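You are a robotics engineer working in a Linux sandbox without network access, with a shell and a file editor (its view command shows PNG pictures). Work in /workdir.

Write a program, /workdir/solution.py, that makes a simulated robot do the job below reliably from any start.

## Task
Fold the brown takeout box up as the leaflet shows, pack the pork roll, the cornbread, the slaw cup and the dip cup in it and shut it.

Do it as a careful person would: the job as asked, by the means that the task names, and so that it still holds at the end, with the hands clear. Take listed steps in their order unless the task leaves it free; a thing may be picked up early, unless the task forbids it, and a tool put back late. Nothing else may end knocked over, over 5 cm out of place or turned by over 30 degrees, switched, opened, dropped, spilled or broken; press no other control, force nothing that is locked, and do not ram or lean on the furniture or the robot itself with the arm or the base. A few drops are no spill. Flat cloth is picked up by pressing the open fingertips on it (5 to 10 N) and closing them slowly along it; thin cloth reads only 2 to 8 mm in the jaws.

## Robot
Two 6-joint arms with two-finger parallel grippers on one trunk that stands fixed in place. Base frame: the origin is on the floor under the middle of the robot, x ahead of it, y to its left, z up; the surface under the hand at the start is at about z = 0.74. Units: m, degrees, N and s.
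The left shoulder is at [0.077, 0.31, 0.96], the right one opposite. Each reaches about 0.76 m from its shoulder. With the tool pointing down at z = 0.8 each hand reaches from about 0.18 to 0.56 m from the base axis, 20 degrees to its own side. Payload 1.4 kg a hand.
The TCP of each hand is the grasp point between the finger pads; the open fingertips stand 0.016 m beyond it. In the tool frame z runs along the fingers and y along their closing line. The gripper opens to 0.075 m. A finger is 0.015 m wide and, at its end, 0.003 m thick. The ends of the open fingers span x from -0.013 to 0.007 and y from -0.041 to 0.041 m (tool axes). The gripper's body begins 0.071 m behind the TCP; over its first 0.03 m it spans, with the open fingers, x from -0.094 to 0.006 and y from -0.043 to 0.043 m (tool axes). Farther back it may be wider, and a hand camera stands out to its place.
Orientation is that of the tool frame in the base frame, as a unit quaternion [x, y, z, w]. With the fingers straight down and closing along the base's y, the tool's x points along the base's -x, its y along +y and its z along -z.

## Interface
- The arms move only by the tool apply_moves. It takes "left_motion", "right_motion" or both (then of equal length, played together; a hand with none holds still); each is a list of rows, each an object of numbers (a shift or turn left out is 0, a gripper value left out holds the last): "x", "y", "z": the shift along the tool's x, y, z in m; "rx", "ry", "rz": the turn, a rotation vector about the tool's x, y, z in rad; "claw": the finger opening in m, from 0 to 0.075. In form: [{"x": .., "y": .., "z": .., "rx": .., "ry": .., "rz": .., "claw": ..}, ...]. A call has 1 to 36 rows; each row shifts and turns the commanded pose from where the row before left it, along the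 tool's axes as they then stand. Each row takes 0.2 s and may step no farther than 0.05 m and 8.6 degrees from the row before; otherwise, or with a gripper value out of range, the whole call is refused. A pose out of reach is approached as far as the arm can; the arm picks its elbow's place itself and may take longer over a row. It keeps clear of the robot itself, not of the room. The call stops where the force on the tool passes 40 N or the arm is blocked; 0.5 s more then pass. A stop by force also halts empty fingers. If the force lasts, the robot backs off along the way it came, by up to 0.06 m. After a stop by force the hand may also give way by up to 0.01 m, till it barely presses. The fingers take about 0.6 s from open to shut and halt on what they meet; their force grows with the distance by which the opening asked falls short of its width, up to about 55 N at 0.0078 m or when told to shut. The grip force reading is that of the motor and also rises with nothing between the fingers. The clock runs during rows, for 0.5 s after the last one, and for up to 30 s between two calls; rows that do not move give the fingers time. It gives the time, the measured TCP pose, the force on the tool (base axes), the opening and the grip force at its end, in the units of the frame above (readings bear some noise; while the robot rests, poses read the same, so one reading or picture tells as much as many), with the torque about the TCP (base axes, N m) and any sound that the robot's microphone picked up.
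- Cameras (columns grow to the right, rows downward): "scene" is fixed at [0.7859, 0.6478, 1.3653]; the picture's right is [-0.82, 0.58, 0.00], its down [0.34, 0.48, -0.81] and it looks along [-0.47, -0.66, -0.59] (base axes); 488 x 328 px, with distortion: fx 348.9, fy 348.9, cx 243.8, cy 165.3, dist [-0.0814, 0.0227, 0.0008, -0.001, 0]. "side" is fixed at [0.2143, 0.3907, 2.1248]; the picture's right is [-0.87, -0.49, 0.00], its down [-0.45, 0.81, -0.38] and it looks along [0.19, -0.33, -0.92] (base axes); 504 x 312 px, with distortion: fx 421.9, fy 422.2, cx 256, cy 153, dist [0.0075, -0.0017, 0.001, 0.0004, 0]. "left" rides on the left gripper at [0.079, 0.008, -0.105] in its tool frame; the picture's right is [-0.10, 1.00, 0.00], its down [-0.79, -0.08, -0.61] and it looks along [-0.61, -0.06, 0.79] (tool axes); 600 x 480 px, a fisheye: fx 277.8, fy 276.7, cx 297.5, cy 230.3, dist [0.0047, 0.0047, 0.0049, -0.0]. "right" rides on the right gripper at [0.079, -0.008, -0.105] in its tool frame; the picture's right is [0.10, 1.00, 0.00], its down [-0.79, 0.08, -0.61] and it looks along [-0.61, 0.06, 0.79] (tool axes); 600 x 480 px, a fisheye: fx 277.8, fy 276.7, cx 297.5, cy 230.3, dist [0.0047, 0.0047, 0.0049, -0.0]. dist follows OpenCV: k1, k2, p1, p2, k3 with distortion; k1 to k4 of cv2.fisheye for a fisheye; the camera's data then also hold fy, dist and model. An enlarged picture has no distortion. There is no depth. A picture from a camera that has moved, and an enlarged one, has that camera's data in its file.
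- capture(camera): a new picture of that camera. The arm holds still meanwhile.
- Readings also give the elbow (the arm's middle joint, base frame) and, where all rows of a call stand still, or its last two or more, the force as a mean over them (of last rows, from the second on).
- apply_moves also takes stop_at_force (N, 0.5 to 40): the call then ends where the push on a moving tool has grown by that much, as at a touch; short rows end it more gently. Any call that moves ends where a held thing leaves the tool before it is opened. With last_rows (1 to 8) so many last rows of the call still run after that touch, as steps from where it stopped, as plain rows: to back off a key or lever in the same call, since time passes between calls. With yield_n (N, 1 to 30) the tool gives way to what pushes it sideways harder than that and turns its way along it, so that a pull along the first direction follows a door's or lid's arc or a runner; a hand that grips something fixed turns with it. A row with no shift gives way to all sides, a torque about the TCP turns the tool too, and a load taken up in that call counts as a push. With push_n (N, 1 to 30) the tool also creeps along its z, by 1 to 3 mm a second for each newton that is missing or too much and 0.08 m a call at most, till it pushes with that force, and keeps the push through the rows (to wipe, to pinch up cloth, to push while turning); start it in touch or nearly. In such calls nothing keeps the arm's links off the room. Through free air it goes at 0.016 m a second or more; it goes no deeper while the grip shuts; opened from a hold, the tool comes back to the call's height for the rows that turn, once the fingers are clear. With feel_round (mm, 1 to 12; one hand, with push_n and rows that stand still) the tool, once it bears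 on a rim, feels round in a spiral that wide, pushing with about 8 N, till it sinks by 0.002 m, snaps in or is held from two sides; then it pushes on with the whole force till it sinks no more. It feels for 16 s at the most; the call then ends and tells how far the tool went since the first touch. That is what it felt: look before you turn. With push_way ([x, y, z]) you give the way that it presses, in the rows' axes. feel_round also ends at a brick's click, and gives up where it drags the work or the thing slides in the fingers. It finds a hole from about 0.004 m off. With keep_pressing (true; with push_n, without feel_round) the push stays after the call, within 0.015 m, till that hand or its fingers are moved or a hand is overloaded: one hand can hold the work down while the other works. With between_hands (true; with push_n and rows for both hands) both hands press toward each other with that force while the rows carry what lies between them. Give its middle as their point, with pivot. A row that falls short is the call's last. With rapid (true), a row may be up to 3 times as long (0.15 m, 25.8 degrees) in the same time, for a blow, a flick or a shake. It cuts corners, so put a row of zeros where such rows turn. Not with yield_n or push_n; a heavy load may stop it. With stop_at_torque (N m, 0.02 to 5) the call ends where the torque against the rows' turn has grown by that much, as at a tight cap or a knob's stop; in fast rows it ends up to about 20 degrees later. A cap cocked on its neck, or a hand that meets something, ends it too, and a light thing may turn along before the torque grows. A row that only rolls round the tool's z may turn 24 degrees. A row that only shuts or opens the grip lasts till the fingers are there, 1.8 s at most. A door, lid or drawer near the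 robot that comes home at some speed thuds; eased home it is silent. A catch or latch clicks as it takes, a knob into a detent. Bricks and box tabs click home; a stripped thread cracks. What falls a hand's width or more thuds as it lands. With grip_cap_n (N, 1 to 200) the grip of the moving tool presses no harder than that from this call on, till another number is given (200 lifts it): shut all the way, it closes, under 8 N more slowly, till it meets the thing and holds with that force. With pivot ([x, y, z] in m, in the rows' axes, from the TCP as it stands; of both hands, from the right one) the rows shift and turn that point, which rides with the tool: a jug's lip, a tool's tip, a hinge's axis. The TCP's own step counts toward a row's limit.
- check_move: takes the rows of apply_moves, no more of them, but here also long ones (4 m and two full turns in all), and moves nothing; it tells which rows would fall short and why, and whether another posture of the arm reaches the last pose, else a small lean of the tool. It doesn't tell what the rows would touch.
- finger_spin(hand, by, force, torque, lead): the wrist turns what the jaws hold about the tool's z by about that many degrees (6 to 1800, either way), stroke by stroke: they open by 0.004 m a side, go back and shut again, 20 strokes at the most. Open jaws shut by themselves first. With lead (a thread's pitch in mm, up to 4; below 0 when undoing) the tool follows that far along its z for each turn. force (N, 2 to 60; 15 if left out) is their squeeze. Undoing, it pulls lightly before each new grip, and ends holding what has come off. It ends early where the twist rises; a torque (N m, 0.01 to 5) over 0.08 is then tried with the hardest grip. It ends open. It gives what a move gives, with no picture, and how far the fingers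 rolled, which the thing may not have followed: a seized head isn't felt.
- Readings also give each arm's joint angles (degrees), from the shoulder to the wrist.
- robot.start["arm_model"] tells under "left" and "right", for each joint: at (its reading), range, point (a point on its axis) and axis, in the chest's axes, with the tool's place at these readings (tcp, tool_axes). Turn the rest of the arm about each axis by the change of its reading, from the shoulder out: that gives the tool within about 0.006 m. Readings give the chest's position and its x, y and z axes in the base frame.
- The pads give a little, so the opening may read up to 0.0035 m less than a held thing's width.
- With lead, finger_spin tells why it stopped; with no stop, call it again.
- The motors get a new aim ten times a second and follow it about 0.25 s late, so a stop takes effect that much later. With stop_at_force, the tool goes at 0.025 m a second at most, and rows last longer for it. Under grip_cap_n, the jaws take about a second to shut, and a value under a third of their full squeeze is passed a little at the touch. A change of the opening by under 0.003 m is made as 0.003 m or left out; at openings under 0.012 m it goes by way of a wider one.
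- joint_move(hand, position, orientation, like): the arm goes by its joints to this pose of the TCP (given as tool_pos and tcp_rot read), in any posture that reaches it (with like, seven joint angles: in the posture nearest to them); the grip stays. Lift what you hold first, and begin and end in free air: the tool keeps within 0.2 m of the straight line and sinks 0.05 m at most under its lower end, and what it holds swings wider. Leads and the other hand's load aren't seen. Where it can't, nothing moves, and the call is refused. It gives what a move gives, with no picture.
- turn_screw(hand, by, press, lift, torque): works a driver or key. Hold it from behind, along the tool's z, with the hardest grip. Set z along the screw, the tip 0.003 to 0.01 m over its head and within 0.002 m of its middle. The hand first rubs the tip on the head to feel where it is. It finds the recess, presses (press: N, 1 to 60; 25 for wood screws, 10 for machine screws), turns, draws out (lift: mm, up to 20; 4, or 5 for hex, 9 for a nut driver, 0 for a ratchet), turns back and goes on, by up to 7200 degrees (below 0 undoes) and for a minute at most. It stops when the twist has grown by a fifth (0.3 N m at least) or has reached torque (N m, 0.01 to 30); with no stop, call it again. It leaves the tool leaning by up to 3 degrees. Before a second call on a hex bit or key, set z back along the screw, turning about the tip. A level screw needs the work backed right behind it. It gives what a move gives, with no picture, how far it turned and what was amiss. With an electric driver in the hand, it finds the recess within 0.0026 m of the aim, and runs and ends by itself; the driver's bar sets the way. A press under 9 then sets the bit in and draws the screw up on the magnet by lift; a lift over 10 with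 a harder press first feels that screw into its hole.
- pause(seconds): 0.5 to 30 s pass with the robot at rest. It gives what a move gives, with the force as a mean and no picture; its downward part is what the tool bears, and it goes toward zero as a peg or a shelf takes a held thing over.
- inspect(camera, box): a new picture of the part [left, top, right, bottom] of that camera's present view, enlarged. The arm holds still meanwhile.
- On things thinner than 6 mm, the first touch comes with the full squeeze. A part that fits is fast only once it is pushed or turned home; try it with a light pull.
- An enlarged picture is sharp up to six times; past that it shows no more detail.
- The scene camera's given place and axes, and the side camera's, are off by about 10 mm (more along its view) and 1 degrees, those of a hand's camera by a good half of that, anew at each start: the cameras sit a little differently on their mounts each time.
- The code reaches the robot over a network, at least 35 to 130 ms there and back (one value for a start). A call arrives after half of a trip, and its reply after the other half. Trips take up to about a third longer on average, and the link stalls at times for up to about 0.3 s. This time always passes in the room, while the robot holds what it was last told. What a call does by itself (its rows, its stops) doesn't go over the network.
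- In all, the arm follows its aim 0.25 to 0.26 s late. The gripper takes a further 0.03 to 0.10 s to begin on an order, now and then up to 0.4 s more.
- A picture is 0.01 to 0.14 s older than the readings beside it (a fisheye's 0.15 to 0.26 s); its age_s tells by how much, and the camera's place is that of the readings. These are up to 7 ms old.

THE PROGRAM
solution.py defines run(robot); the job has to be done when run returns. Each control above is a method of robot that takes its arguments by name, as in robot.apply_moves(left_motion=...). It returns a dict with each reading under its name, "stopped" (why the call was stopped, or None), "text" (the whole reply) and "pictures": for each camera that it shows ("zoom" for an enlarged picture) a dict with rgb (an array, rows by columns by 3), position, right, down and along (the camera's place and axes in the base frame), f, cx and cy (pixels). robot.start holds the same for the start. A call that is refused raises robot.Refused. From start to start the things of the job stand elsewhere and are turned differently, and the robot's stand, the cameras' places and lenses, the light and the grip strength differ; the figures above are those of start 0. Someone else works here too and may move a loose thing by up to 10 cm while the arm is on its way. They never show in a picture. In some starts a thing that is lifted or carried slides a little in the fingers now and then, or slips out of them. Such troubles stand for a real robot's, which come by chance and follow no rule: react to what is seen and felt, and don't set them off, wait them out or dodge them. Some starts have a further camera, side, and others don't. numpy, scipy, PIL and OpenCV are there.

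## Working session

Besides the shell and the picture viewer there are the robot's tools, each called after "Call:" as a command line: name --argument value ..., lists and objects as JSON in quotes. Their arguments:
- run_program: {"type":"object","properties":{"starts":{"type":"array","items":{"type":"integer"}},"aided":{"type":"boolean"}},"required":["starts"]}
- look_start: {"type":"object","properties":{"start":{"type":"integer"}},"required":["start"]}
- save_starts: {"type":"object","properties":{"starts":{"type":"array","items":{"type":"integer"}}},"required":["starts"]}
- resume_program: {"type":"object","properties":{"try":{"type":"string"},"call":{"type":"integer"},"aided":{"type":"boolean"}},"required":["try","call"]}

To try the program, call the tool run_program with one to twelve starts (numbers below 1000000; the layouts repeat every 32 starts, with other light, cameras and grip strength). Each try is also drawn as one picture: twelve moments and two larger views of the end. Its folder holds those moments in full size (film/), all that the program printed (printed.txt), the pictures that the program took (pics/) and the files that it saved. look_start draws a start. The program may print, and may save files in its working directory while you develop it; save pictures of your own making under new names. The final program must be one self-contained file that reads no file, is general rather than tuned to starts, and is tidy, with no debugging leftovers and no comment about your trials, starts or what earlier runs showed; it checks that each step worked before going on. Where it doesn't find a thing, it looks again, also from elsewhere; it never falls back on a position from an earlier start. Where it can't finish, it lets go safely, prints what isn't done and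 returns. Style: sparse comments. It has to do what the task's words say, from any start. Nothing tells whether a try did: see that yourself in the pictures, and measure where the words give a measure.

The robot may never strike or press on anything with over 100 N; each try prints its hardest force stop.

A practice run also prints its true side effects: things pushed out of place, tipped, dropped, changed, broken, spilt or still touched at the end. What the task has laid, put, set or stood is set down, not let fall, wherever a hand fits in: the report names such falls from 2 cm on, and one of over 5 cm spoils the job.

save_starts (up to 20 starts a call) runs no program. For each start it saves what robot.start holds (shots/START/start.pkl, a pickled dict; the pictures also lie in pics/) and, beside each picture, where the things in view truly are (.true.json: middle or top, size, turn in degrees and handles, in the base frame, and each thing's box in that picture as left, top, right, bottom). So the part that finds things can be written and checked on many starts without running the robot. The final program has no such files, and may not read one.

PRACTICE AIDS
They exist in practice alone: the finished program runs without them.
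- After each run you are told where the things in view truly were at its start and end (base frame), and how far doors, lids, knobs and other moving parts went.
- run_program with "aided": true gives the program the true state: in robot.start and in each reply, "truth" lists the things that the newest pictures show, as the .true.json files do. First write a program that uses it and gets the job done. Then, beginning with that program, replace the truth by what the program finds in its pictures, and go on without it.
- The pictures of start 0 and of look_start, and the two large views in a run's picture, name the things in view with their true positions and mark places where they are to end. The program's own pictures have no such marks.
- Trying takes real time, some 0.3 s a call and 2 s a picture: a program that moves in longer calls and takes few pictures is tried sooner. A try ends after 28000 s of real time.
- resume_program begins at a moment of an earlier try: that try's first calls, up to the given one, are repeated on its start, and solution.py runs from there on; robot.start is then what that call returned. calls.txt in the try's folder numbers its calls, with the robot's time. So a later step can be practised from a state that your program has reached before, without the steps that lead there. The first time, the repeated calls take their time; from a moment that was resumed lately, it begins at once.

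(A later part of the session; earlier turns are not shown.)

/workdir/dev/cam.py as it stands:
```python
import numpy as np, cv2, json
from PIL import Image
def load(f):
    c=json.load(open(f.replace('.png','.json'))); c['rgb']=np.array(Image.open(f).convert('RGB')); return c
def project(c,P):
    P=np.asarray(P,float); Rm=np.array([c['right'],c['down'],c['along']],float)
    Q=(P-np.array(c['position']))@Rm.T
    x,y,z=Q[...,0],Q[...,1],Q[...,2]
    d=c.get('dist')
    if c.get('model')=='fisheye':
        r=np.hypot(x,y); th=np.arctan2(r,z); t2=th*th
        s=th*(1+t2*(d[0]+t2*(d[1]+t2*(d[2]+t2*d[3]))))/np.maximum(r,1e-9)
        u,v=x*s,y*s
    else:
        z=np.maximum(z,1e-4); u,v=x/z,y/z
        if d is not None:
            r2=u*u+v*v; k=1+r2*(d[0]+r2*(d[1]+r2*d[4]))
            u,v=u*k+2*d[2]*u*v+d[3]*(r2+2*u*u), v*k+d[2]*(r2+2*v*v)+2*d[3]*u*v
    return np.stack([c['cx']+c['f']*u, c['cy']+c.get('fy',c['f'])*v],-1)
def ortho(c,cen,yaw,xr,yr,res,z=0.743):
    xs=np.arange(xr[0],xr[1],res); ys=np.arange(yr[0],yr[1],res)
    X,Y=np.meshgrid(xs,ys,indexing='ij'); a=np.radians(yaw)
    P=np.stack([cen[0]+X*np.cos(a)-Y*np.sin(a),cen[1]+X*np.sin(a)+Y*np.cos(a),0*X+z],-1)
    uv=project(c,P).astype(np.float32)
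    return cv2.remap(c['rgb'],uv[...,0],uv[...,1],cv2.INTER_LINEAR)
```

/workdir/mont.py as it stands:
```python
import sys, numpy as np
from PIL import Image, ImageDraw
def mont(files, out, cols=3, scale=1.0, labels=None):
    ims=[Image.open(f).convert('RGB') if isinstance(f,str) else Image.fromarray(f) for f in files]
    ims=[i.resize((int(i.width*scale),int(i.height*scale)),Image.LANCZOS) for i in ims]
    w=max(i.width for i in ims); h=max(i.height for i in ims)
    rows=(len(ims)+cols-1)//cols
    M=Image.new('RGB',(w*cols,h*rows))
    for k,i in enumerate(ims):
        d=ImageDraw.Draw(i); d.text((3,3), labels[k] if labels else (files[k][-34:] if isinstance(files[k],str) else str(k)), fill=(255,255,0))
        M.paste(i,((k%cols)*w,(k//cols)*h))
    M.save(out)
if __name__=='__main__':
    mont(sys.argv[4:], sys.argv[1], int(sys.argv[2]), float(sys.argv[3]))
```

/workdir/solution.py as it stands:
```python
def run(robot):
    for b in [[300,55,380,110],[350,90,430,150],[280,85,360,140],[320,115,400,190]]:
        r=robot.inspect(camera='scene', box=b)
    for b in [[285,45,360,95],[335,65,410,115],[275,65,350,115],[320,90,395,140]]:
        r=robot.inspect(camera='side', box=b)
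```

View /workdir/m.png

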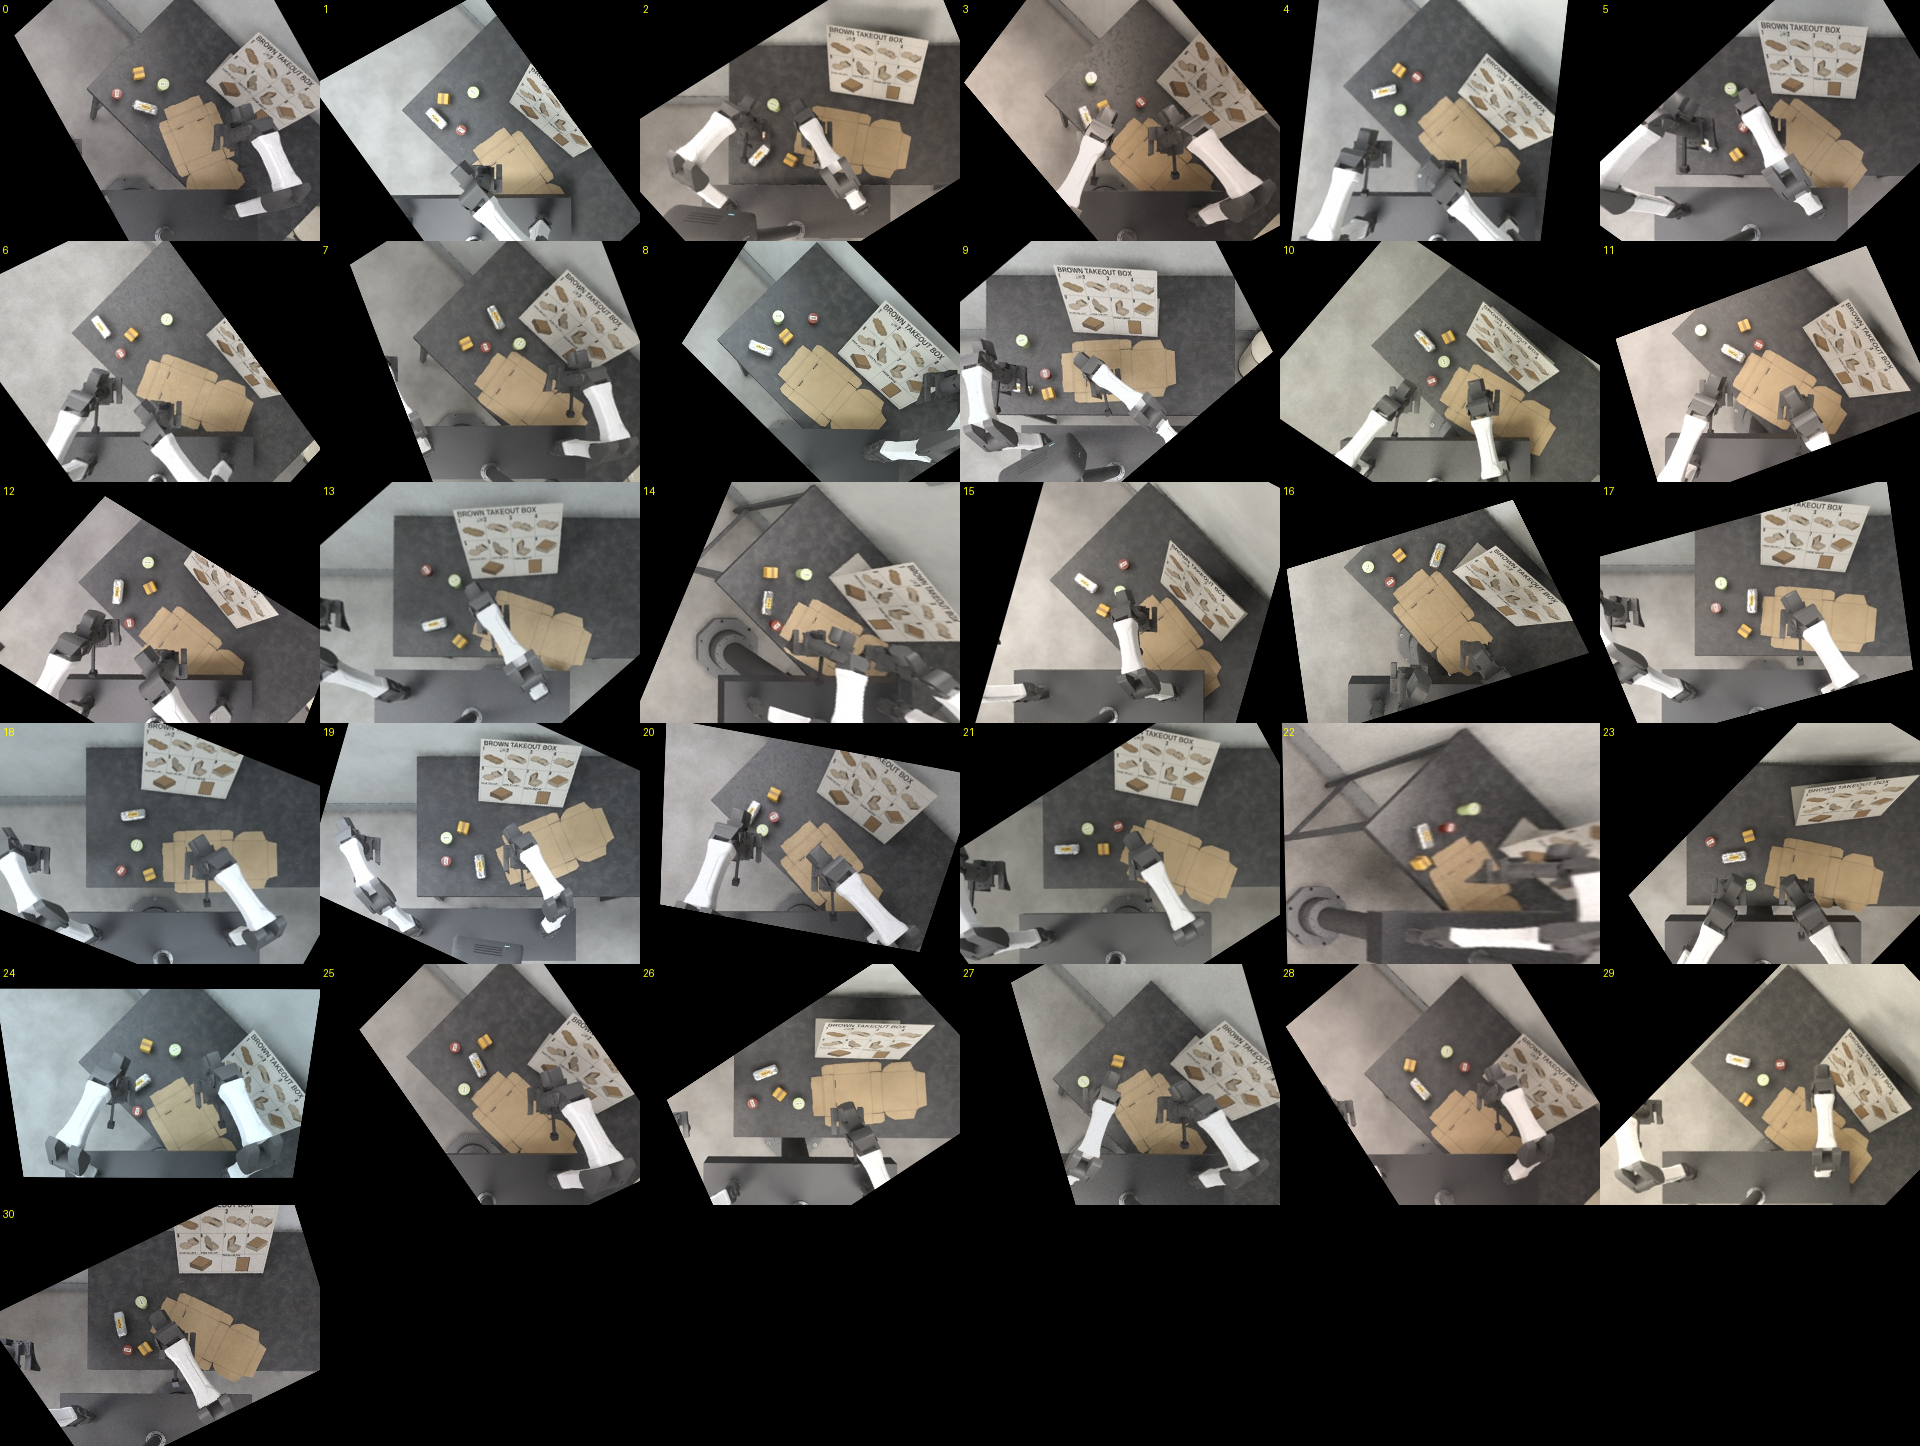

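```bash
cd /workdir; cat > dev/lib0.py <<'E'
import numpy as np, cv2, time, pickle
from scipy.spatial.transform import Rotation as Rot
np.set_printoptions(suppress=True,linewidth=200,precision=4)
DOWN=np.diag([-1.,1,-1])
def rot(axis,deg):
    v=np.array({'x':[1,0,0],'y':[0,1,0],'z':[0,0,1]}[axis] if isinstance(axis,str) else axis,float)
    return Rot.from_rotvec(v/np.linalg.norm(v)*np.radians(deg)).as_matrix()
def pose(r,h): return np.array(r[h+'_tool_pos']), Rot.from_quat(r[h+'_tcp_rot']).as_matrix()
def rows_between(p0,R0,p1,R1,n=None,step=0.03,turn=7.0):
    rv=Rot.from_matrix(R0.T@R1).as_rotvec()
    if n is None: n=max(1,int(np.ceil(max(np.linalg.norm(p1-p0)/step,np.degrees(np.linalg.norm(rv))/turn))))
    out=[]
    for i in range(n):
        R=R0@Rot.from_rotvec(rv*i/n).as_matrix(); d=R.T@(p1-p0)/n
        out.append(dict(x=d[0],y=d[1],z=d[2],rx=rv[0]/n,ry=rv[1]/n,rz=rv[2]/n))
    return [{k:float(v) for k,v in r.items()} for r in out]
E
cat dev/lib0.py > solution.py; cat >> solution.py <<'E'
def run(robot):
    r=robot.start
    def show(tag,r,h='right'):
        p,R=pose(r,h); print(tag,r['t'],p,np.degrees(Rot.from_matrix(R@DOWN.T).as_rotvec()),r[h+'_wrist_force'],r[h+'_gripper_width'],r['stopped'],list(r['pictures']))
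    show('s',r)
    for i in range(3):
        r=robot.apply_moves(right_motion=[{}]*2); show('zero',r)
    print(r['text'])
    for i in range(6):
        r=robot.apply_moves(right_motion=[dict(y=-0.002)]); show('y-2',r)
    for i in range(6):
        r=robot.apply_moves(right_motion=[dict(z=0.002)]); show('z+2',r)
    for i in range(6):
        r=robot.apply_moves(right_motion=[dict(z=-0.002)]); show('z-2',r)
    r=robot.apply_moves(right_motion=[dict(x=-0.02)]*5); show('x+100',r)
    r=robot.apply_moves(right_motion=[{}]*2); show('zero',r)
    r=robot.apply_moves(right_motion=[dict(z=0.02,claw=0)]*8); show('z+160',r)
    r=robot.apply_moves(right_motion=[dict(z=0.005)]*12,stop_at_force=5); show('touch',r); print(r['text'])
    for i in range(5):
        r=robot.apply_moves(right_motion=[dict(z=0.004)]); show('z+4',r)
    for i in range(8):
        r=robot.apply_moves(right_motion=[dict(z=-0.004)]); show('z-4',r)
    r=robot.inspect(camera='scene',box=[140,90,260,190])
    r=robot.capture(camera='right')
    r=robot.check_move(right_motion=[dict(x=-0.3)]); print(r)
E
```

```text
(no output)
```

Call:
run_program --starts '[9]' --aided true

```text
start 9: the program ran to its end; ended at 37 s after 41 calls; force stops 0; side effects: none; picture: runs/006_start9/film.png
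truly, at the start (base frame, m): brown takeout box middle [0.449, 0.086, 0.741], turned -177.0 degrees; pork roll middle [0.354, 0.489, 0.759], turned -103.0 degrees; brown takeout box inside top [0.449, 0.084, 0.743], turned -177.0 degrees; cornbread middle [0.329, 0.351, 0.757], turned -164.0 degrees; slaw cup middle [0.585, 0.473, 0.76], turned -68.0 degrees; dip cup middle [0.425, 0.362, 0.756], turned 15.0 degrees; brown takeout box right back ear middle [0.328, -0.038, 0.741], turned to 0.0 degrees (shut 90.0, open 0.0); brown takeout box right side middle [0.321, 0.079, 0.741], turned to 0.0 degrees (shut 90.0, open 0.0); brown takeout box right lid wing middle [0.344, -0.155, 0.741], turned to 0.0 degrees (shut 90.0, open 0.0); brown takeout box back wall middle [0.455, -0.032, 0.741], turned to -0.0 degrees (shut 90.0, open 0.0); brown takeout box right front ear middle [0.315, 0.196, 0.741], turned to -0.0 degrees (shut 90.0, open 0.0); brown takeout box lid middle [0.462, -0.145, 0.741], turned to 0.0 degrees (shut 90.0, open 0.0); brown takeout box inner wall middle [0.44, 0.263, 0.741], turned to -0.0 degrees (shut 90.0, open 0.0); brown takeout box wall top middle [0.441, 0.234, 0.741], turned to -0.0 degrees (shut 90.0, open 0.0); brown takeout box front wall middle [0.443, 0.204, 0.741], turned to -0.0 degrees (shut 90.0, open 0.0); brown takeout box left back ear middle [0.583, -0.025, 0.741], turned to 0.0 degrees (shut 90.0, open 0.0)
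truly, at the end (base frame, m): brown takeout box middle [0.449, 0.086, 0.742], turned -177.0 degrees; pork roll middle [0.354, 0.489, 0.759], turned -103.0 degrees; brown takeout box inside top [0.449, 0.084, 0.743], turned -177.0 degrees; cornbread middle [0.329, 0.351, 0.757], turned -164.0 degrees; slaw cup middle [0.585, 0.473, 0.76], turned -68.0 degrees; dip cup middle [0.425, 0.362, 0.756], turned 15.0 degrees; brown takeout box right back ear middle [0.328, -0.038, 0.742], turned to 0.0 degrees (shut 90.0, open 0.0); brown takeout box back wall middle [0.456, -0.032, 0.742], turned to 0.0 degrees (shut 90.0, open 0.0); brown takeout box right side middle [0.321, 0.079, 0.742], turned to 0.0 degrees (shut 90.0, open 0.0); brown takeout box right lid wing middle [0.344, -0.155, 0.742], turned to 0.0 degrees (shut 90.0, open 0.0); brown takeout box lid middle [0.462, -0.145, 0.742], turned to -0.0 degrees (shut 90.0, open 0.0); brown takeout box left back ear middle [0.583, -0.025, 0.742], turned to 0.0 degrees (shut 90.0, open 0.0); brown takeout box right front ear middle [0.315, 0.196, 0.742], turned to -0.0 degrees (shut 90.0, open 0.0); brown takeout box front wall middle [0.443, 0.204, 0.742], turned to -0.0 degrees (shut 90.0, open 0.0); brown takeout box left side middle [0.577, 0.093, 0.742], turned to 0.0 degrees (shut 90.0, open 0.0); brown takeout box left lid wing middle [0.579, -0.142, 0.742], turned to -0.0 degrees (shut 90.0, open 0.0)
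truly, parts that move: brown takeout box right back ear turns from 90 (shut) to 0 (open) degrees: 0 at the start, 0 to 0 on the way, 0 at the end; brown takeout box right side turns from 90 (shut) to 0 (open) degrees: 0 at the start, 0 to 0 on the way, 0 at the end; brown takeout box right lid wing turns from 90 (shut) to 0 (open) degrees: 0 at the start, 0 to 0 on the way, 0 at the end; brown takeout box back wall turns from 90 (shut) to 0 (open) degrees: -0 at the start, -0 to -0 on the way, 0 at the end; brown takeout box right front ear turns from 90 (shut) to 0 (open) degrees: -0 at the start, -0 to -0 on the way, -0 at the end; brown takeout box lid turns from 90 (shut) to 0 (open) degrees: 0 at the start, 0 to 0 on the way, -0 at the end; brown takeout box inner wall turns from 90 (shut) to 0 (open) degrees: -0 at the start, -0 to -0 on the way, -0 at the end; brown takeout box wall top turns from 90 (shut) to 0 (open) degrees: -0 at the start, -0 to -0 on the way, -0 at the end
0.351, 0.757], 'size': [0.052, 0.052, 0.034], 'yaw': -164.0, 'tilt': 0, 'foot_top_z': [0.74, 0.774]}, {'name': 'slaw cup', 'centre': [0.585, 0.473, 0.76], 'size': [0.056, 0.056, 0.04], 'yaw': -68.0, 'tilt': 0, 'foot_top_z': [0.74, 0.78]}, {'name': 'dip cup', 'centre': [0.425, 0.362, 0.756], 'size': [0.05, 0.05, 0.032], 'yaw': 15.0, 'tilt': 0, 'foot_top_z': [0.74, 0.772]}, {'name': 'brown takeout box right back ear', 'centre': [0.328, -0.038, 0.742], 'handles': [[0.333, -0.061, 0.742]], 'moves': 'turns', 'axis': [-1.0, -0.05, 0.0], 'pivot': [0.325, -0.009, 0.742], 'now': 0.0, 'shut_open': [90.0, 0.0]}, {'name': 'brown takeout box back wall', 'centre': [0.456, -0.032, 0.742], 'moves': 'turns', 'axis': [-1.0, -0.05, 0.0], 'pivot': [0.454, -0.006, 0.741], 'now': 0.0, 'shut_open': [90.0, 0.0]},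 {'name': 'brown takeout box right side', 'centre': [0.321, 0.079, 0.742], 'moves': 'turns', 'axis': [-0.05, 1.0, 0.0], 'pivot': [0.348, 0.08, 0.741], 'now': 0.0, 'shut_open': [90.0, 0.0]}, {'name': 'brown takeout box right lid wing', 'centre': [0.344, -0.155, 0.742], 'handles': [[0.329, -0.168, 0.742]], 'moves': 'turns', 'axis': [-0.05, 1.0, 0.0], 'pivot': [0.365, -0.15, 0.742], 'now': 0.0, 'shut_open': [90.0, 0.0]}, {'name': 'brown takeout box lid', 'centre': [0.462, -0.145, 0.742], 'moves': 'turns', 'axis': [-1.0, -0.05, 0.0], 'pivot': [0.457, -0.059, 0.742], 'now': -0.0, 'shut_open': [90.0, 0.0]}, {'name': 'brown takeout box left back ear', 'centre': [0.583, -0.025, 0.742], 'handles': [[0.574, -0.048, 0.742]], 'moves': 'turns', 'axis': [-1.0, -0.05, 0.0], 'pivot': [0.582, 0.005, 0.741], 'now': 0.0, 'shut_open': [90.0, 0.0]}, {'name': 'brown takeout box right front ear', 'centre': [0.315, 0.196, 0.742], 'handles': [[0.318, 0.219, 0.742]], 'moves': 'turns', 'axis': [1.0, 0.05, 0.0], 'pivot': [0.316, 0.167, 0.742], 'now': -0.0, 'shut_open': [90.0, 0.0]}, {'name': 'brown takeout box front wall', 'centre': [0.443, 0.204, 0.742], 'moves': 'turns', 'axis': [1.0, 0.05, 0.0], 'pivot': [0.444, 0.177, 0.742], 'now': -0.0, 'shut_open': [90.0, 0.0]}, {'name': 'brown takeout box left side', 'centre': [0.577, 0.093, 0.742], 'moves': 'turns', 'axis': [0.05, -1.0, 0.0], 'pivot': [0.551, 0.091, 0.742], 'now': 0.0, 'shut_open': [90.0, 0.0]}, {'name': 'brown takeout box left lid wing', 'centre': [0.579, -0.142, 0.742], 'handles': [[0.596, -0.154, 0.742]], 'moves': 'turns', 'axis': [0.05, -1.0, 0.0], 'pivot': [0.558, -0.14, 0.742], 'now': -0.0, 'shut_open': [90.0, 0.0]}], 'pictures': {}}
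```

```bash
cd /workdir; cut -c1-260 runs/006_start9/printed.txt | grep -v '^left\|^chest'; ls runs/006_start9/pics
```

```text
s 0.0 [0.2742 0.0014 0.9523] [ 0.1146 -0.6875  0.2292] [-0.1, -0.4, -0.6] 0.075 None ['scene', 'right', 'left', 'side']
zero 1.1 [0.2742 0.0013 0.9523] [ 0.1146 -0.8021  0.2292] [0.5, 0.2, -0.1] 0.075 None []
zero 2.1 [0.2742 0.0013 0.9523] [ 0.1146 -0.8021  0.2292] [0.5, 0.3, -0.1] 0.075 None []
zero 3.1 [0.2742 0.0013 0.9523] [ 0.1146 -0.8021  0.2292] [0.2, -0.9, 0.4] 0.075 None []
t: 3.1
right_tool_pos: [0.2742, 0.0013, 0.9523]
right_tcp_rot: [-0.002, 1.0, 0.001, 0.007]
right_wrist_force: [0.2, -0.9, 0.4]
right_mean force: [0.25, -0.09, -0.26]
right_wrist_torque: [0.0, -0.03, 0.0]
right_gripper_width: 0.075
right_finger_force: 0.1
right_joint angles: [49.6, 27.6, 0.0, 76.3, 75.5, 90.5, 49.4]
right_elbow: [0.152, -0.1909, 1.1941]
right joints allow a turn about the tool's z of: [60.0, -170.0]
y-2 4.0 [0.2746 0.0005 0.9519] [ 0.     -0.6875  0.1146] [1.4, 2.0, 1.0] 0.075 None []
y-2 4.8 [ 0.2733 -0.0017  0.9495] [-0.4584 -0.3438  0.1146] [1.8, 2.9, 0.7] 0.075 None []
y-2 5.6 [ 0.273  -0.0031  0.9486] [-0.573  -0.2292  0.1146] [2.1, 3.7, 1.5] 0.075 None []
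y-2 6.5 [ 0.2732 -0.0051  0.9486] [-0.573  -0.1146  0.1146] [1.0, 2.7, 0.5] 0.075 None []
y-2 7.3 [ 0.2726 -0.007   0.9482] [-0.573  -0.1146  0.1146] [4.0, 5.2, 1.6] 0.075 None []
y-2 8.1 [ 0.2731 -0.0092  0.9487] [-0.573  -0.1146  0.    ] [3.0, 2.1, 0.1] 0.075 None []
z+2 8.9 [ 0.2734 -0.0091  0.9474] [-0.573  -0.2292  0.    ] [0.8, 2.4, 1.0] 0.075 None []
z+2 9.8 [ 0.273  -0.0102  0.9449] [-0.573  -0.1146  0.    ] [1.5, 3.6, 0.1] 0.075 None []
z+2 10.6 [ 0.2729 -0.0095  0.943 ] [-0.573  -0.2292  0.1146] [2.4, 2.9, 0.9] 0.075 None []
z+2 11.4 [ 0.2738 -0.0098  0.9414] [-0.4584 -0.3438  0.    ] [2.2, 2.8, 1.6] 0.075 None []
z+2 12.2 [ 0.2738 -0.0098  0.9401] [-0.4584 -0.3438  0.    ] [1.7, 2.1, 0.7] 0.075 None []
z+2 13.1 [ 0.2737 -0.01    0.9379] [-0.4584 -0.3438  0.1146] [1.4, 3.1, 1.5] 0.075 None []
z-2 13.9 [ 0.2736 -0.0101  0.938 ] [-0.4584 -0.3438  0.1146] [1.0, 1.4, 0.1] 0.075 None []
z-2 14.7 [ 0.2734 -0.0104  0.9383] [-0.4584 -0.2292  0.    ] [1.2, 1.9, -1.0] 0.075 None []
z-2 15.6 [ 0.273  -0.0109  0.9386] [-0.6875 -0.1146  0.    ] [0.4, -0.2, -1.1] 0.075 None []
z-2 16.4 [ 0.2731 -0.0105  0.9408] [-0.6875 -0.1146  0.1146] [-0.4, 0.3, -2.2] 0.075 None []
z-2 17.2 [ 0.2731 -0.0106  0.9427] [-0.573  -0.1146  0.1146] [0.0, -0.2, -2.2] 0.075 None []
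z-2 18.0 [ 0.2727 -0.0108  0.9452] [-0.6875 -0.1146  0.1146] [-0.7, 0.2, -2.3] 0.075 None []
x+100 19.6 [ 0.3729 -0.0095  0.957 ] [ 0.3438 -1.375   0.    ] [-7.1, -5.3, -2.3] 0.075 None []
zero 20.7 [ 0.3732 -0.0094  0.9575] [ 0.4583 -1.375   0.    ] [-4.3, -3.3, -1.3] 0.075 None []
z+160 22.9 [ 0.3774 -0.0066  0.8018] [ 0.4583 -1.6042  0.2292] [-1.2, -0.1, 1.8] 0.0 None []
touch 25.8 [ 0.3777 -0.006   0.7611] [ 0.4583 -1.375   0.2292] [0.3, 0.7, 0.1] 0.0 stopped in row 11 (right hand): the force on the tool changed by as much as was asked; the commanded pose now lies on the row's line, as far along as the tool got []
t: 25.8
right_tool_pos: [0.3777, -0.006, 0.7611]
right_tcp_rot: [-0.002, 1.0, 0.004, 0.012]
right_wrist_force: [0.3, 0.7, 0.1]
right_wrist_torque: [-0.03, 0.02, 0.01]
right_gripper_width: 0.0
right_finger_force: 35.9
right_joint angles: [39.3, 54.3, 0.0, 75.8, 48.6, 90.6, 39.1]
right_elbow: [0.241, -0.151, 1.1139]
right joints allow a turn about the tool's z of: [80.0, -160.0]
stopped in row 11 (right hand): the force on the tool changed by as much as was asked; the commanded pose now lies on the row's line, as far along as the tool got
z+4 26.6 [ 0.3782 -0.0057  0.7607] [ 0.5729 -1.4896  0.2292] [0.2, 0.4, 1.2] 0.0 None []
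z+4 27.5 [ 0.378  -0.0054  0.7603] [ 0.5729 -1.4896  0.2292] [-0.1, 0.2, 2.5] 0.0 None []
z+4 28.3 [ 0.3783 -0.006   0.76  ] [ 0.5729 -1.4896  0.2292] [-1.2, -1.3, 5.1] 0.0 None []
z+4 29.1 [ 0.3781 -0.0056  0.7599] [ 0.5729 -1.4896  0.2292] [-2.4, -1.0, 5.3] 0.0 None []
z+4 29.9 [ 0.3781 -0.0057  0.7596] [ 0.5729 -1.4896  0.2292] [-2.5, -1.2, 8.1] 0.0 None []
z-4 30.8 [ 0.3781 -0.0056  0.76  ] [ 0.5729 -1.4896  0.2292] [-1.4, -1.1, 4.9] 0.0 None []
z-4 31.6 [ 0.3782 -0.0057  0.7603] [ 0.5729 -1.4896  0.2292] [-1.2, -0.2, 5.2] 0.0 None []
z-4 32.4 [ 0.3781 -0.0056  0.7604] [ 0.5729 -1.4896  0.2292] [-1.1, -1.6, 2.6] 0.0 None []
z-4 33.2 [ 0.378  -0.0059  0.7607] [ 0.5729 -1.4896  0.2292] [-0.8, -0.7, 2.9] 0.0 None []
z-4 34.1 [ 0.378  -0.006   0.7611] [ 0.5729 -1.4896  0.2292] [-0.1, 0.7, -0.3] 0.0 None []
z-4 34.9 [ 0.3778 -0.0056  0.7614] [ 0.4583 -1.375   0.2292] [0.9, 0.2, -1.1] 0.0 None []
z-4 35.7 [ 0.3764 -0.0071  0.7621] [ 0.2292 -1.1459  0.2292] [-0.5, 0.0, -1.4] 0.0 None []
z-4 36.5 [ 0.3746 -0.0084  0.7623] [-0.1146 -0.6875  0.3438] [0.6, 0.8, -0.3] 0.0 None []
{'stopped': None, 'text': "right hand would fall short: row 1 (row 1: the arm can't take that pose from this posture; short by 0.21 m and 0.0 degrees; no clear posture reaches the last pose from here)", 'right hand would fall short': "row 1 (row 1: the arm can
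000_left.json
000_left.png
000_right.json
000_right.png
000_scene.json
000_scene.png
000_side.json
000_side.png
045_zoom.json
045_zoom.png
046_right.json
046_right.png
```

View /workdir/runs/006_start9/film.png

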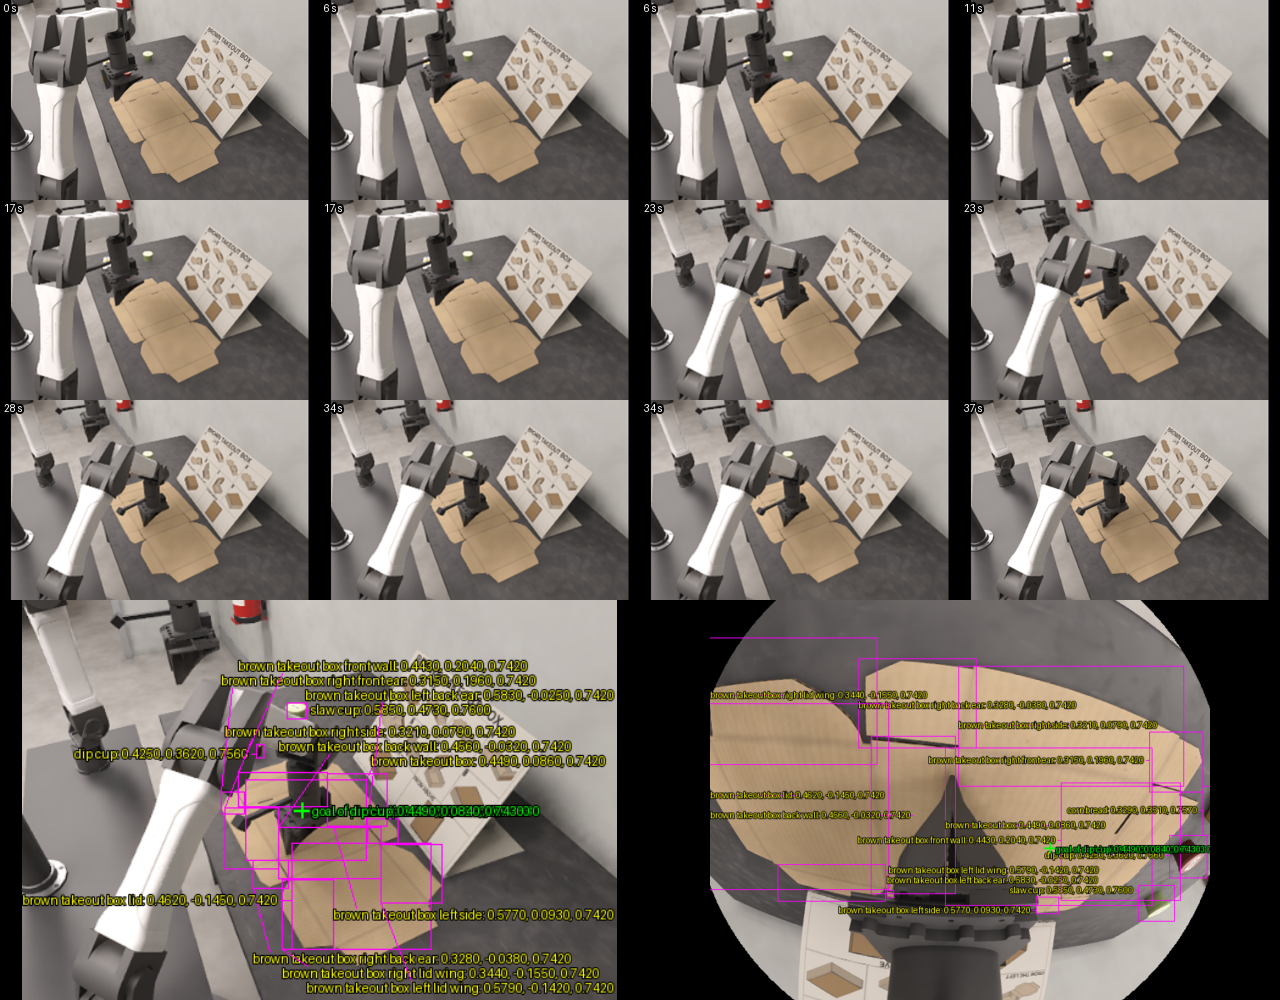

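```bash
cd /workdir
cat dev/lib0.py > solution.py; cat >> solution.py <<'E'
def run(robot):
    r=robot.start
    c=r['pictures']['scene']; print(c['position'],c['along'])
    p,R=pose(r,'right')
    def look():
        q=np.array([c['right'],c['down'],c['along']])@(p+R@np.array([-0.03,0,-0.06])-c['position']); u=c['cx']+c['f']*q[0]/q[2]; v=c['cy']+c['f']*q[1]/q[2]
        w=c['f']*0.1/q[2]
        robot.inspect(camera='scene',box=[int(u-w*1.5),int(v-w),int(u+w*1.5),int(v+w)])
    def go(p1,R1,claw):
        nonlocal p,R
        rows=rows_between(p,R,np.array(p1),R1)
        rows[0]['claw']=claw
        r=robot.apply_moves(right_motion=rows+[{}]*2); p,R=np.array(p1),R1; print(r['stopped'],pose(r,'right')[0])
    for claw in (0.075,0.0):
        go([0.42,-0.2,0.93],rot('y',-45)@DOWN,claw); look()
        go([0.42,-0.2,0.93],rot('y',-45)@DOWN@rot('z',80),claw); look()
        go([0.42,-0.2,0.93],rot('y',-45)@DOWN@rot('z',-80),claw); look()
        robot.capture(camera='right')
        robot.inspect(camera='right',box=[200,150,400,350])
E
cat shots/9/pics/000_scene.json
```

```text
{"position": [0.1715, -0.6223, 1.4229], "right": [0.9116, -0.4112, 0.0], "down": [-0.2693, -0.5971, -0.7556], "along": [0.3107, 0.6888, -0.655], "f": 388.7, "cx": 243.8, "cy": 165.3, "fy": 388.7, "dist": [-0.0814, 0.0227, 0.0008, -0.001, 0], "model": "radial", "age_s": 0.111}
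```

Call:
run_program --starts '[9]' --aided true

```text
start 9: the program ran to its end; ended at 26 s after 16 calls; force stops 0; side effects: none; picture: runs/007_start9/film.png
truly, at the start (base frame, m): brown takeout box middle [0.449, 0.086, 0.741], turned -177.0 degrees; pork roll middle [0.354, 0.489, 0.759], turned -103.0 degrees; brown takeout box inside top [0.449, 0.084, 0.743], turned -177.0 degrees; cornbread middle [0.329, 0.351, 0.757], turned -164.0 degrees; slaw cup middle [0.585, 0.473, 0.76], turned -68.0 degrees; dip cup middle [0.425, 0.362, 0.756], turned 15.0 degrees; brown takeout box right back ear middle [0.328, -0.038, 0.741], turned to 0.0 degrees (shut 90.0, open 0.0); brown takeout box right side middle [0.321, 0.079, 0.741], turned to 0.0 degrees (shut 90.0, open 0.0); brown takeout box right lid wing middle [0.344, -0.155, 0.741], turned to 0.0 degrees (shut 90.0, open 0.0); brown takeout box back wall middle [0.455, -0.032, 0.741], turned to -0.0 degrees (shut 90.0, open 0.0); brown takeout box right front ear middle [0.315, 0.196, 0.741], turned to -0.0 degrees (shut 90.0, open 0.0); brown takeout box lid middle [0.462, -0.145, 0.741], turned to 0.0 degrees (shut 90.0, open 0.0); brown takeout box inner wall middle [0.44, 0.263, 0.741], turned to -0.0 degrees (shut 90.0, open 0.0); brown takeout box wall top middle [0.441, 0.234, 0.741], turned to -0.0 degrees (shut 90.0, open 0.0); brown takeout box front wall middle [0.443, 0.204, 0.741], turned to -0.0 degrees (shut 90.0, open 0.0); brown takeout box left back ear middle [0.583, -0.025, 0.741], turned to 0.0 degrees (shut 90.0, open 0.0)
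truly, at the end (base frame, m): brown takeout box middle [0.449, 0.086, 0.741], turned -177.0 degrees; pork roll middle [0.354, 0.489, 0.759], turned -103.0 degrees; brown takeout box inside top [0.449, 0.084, 0.743], turned -177.0 degrees; cornbread middle [0.329, 0.351, 0.757], turned -164.0 degrees; slaw cup middle [0.585, 0.473, 0.76], turned -68.0 degrees; dip cup middle [0.425, 0.362, 0.756], turned 15.0 degrees; brown takeout box lid middle [0.462, -0.145, 0.741], turned to 0.0 degrees (shut 90.0, open 0.0); brown takeout box lid flap middle [0.467, -0.253, 0.741], turned to 0.0 degrees (shut 90.0, open 0.0); brown takeout box right lid wing middle [0.344, -0.155, 0.741], turned to 0.0 degrees (shut 90.0, open 0.0); brown takeout box left lid wing middle [0.579, -0.142, 0.741], turned to 0.0 degrees (shut 90.0, open 0.0); brown takeout box back wall middle [0.455, -0.032, 0.741], turned to -0.0 degrees (shut 90.0, open 0.0); brown takeout box right back ear middle [0.328, -0.038, 0.741], turned to 0.0 degrees (shut 90.0, open 0.0); brown takeout box left back ear middle [0.583, -0.025, 0.741], turned to 0.0 degrees (shut 90.0, open 0.0); brown takeout box right front ear middle [0.315, 0.196, 0.741], turned to -0.0 degrees (shut 90.0, open 0.0); brown takeout box inner wall middle [0.44, 0.263, 0.741], turned to -0.0 degrees (shut 90.0, open 0.0); brown takeout box wall top middle [0.441, 0.234, 0.741], turned to -0.0 degrees (shut 90.0, open 0.0)
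truly, parts that move: brown takeout box right back ear turns from 90 (shut) to 0 (open) degrees: 0 at the start, 0 to 0 on the way, 0 at the end; brown takeout box right side turns from 90 (shut) to 0 (open) degrees: 0 at the start, 0 to 0 on the way, 0 at the end; brown takeout box right lid wing turns from 90 (shut) to 0 (open) degrees: 0 at the start, 0 to 0 on the way, 0 at the end; brown takeout box back wall turns from 90 (shut) to 0 (open) degrees: -0 at the start, -0 to -0 on the way, -0 at the end; brown takeout box right front ear turns from 90 (shut) to 0 (open) degrees: -0 at the start, -0 to -0 on the way, -0 at the end; brown takeout box lid turns from 90 (shut) to 0 (open) degrees: 0 at the start, 0 to 0 on the way, 0 at the end; brown takeout box inner wall turns from 90 (shut) to 0 (open) degrees: -0 at the start, -0 to -0 on the way, -0 at the end; brown takeout box wall top turns from 90 (shut) to 0 (open) degrees: -0 at the start, -0 to -0 on the way, -0 at the end
[ 0.1715 -0.6223  1.4229] [ 0.3107  0.6888 -0.655 ]
None [ 0.4205 -0.1991  0.9292]
None [ 0.42   -0.1998  0.9279]
None [ 0.4201 -0.1996  0.9316]
None [ 0.4213 -0.1989  0.9281]
None [ 0.4198 -0.1994  0.9276]
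None [ 0.4204 -0.1994  0.9311]
```

```bash
cd /workdir; python3 mont.py m.png 4 0.9 $(ls runs/007_start9/pics/0*.png | grep -v /000)
```

```text
(no output)
```

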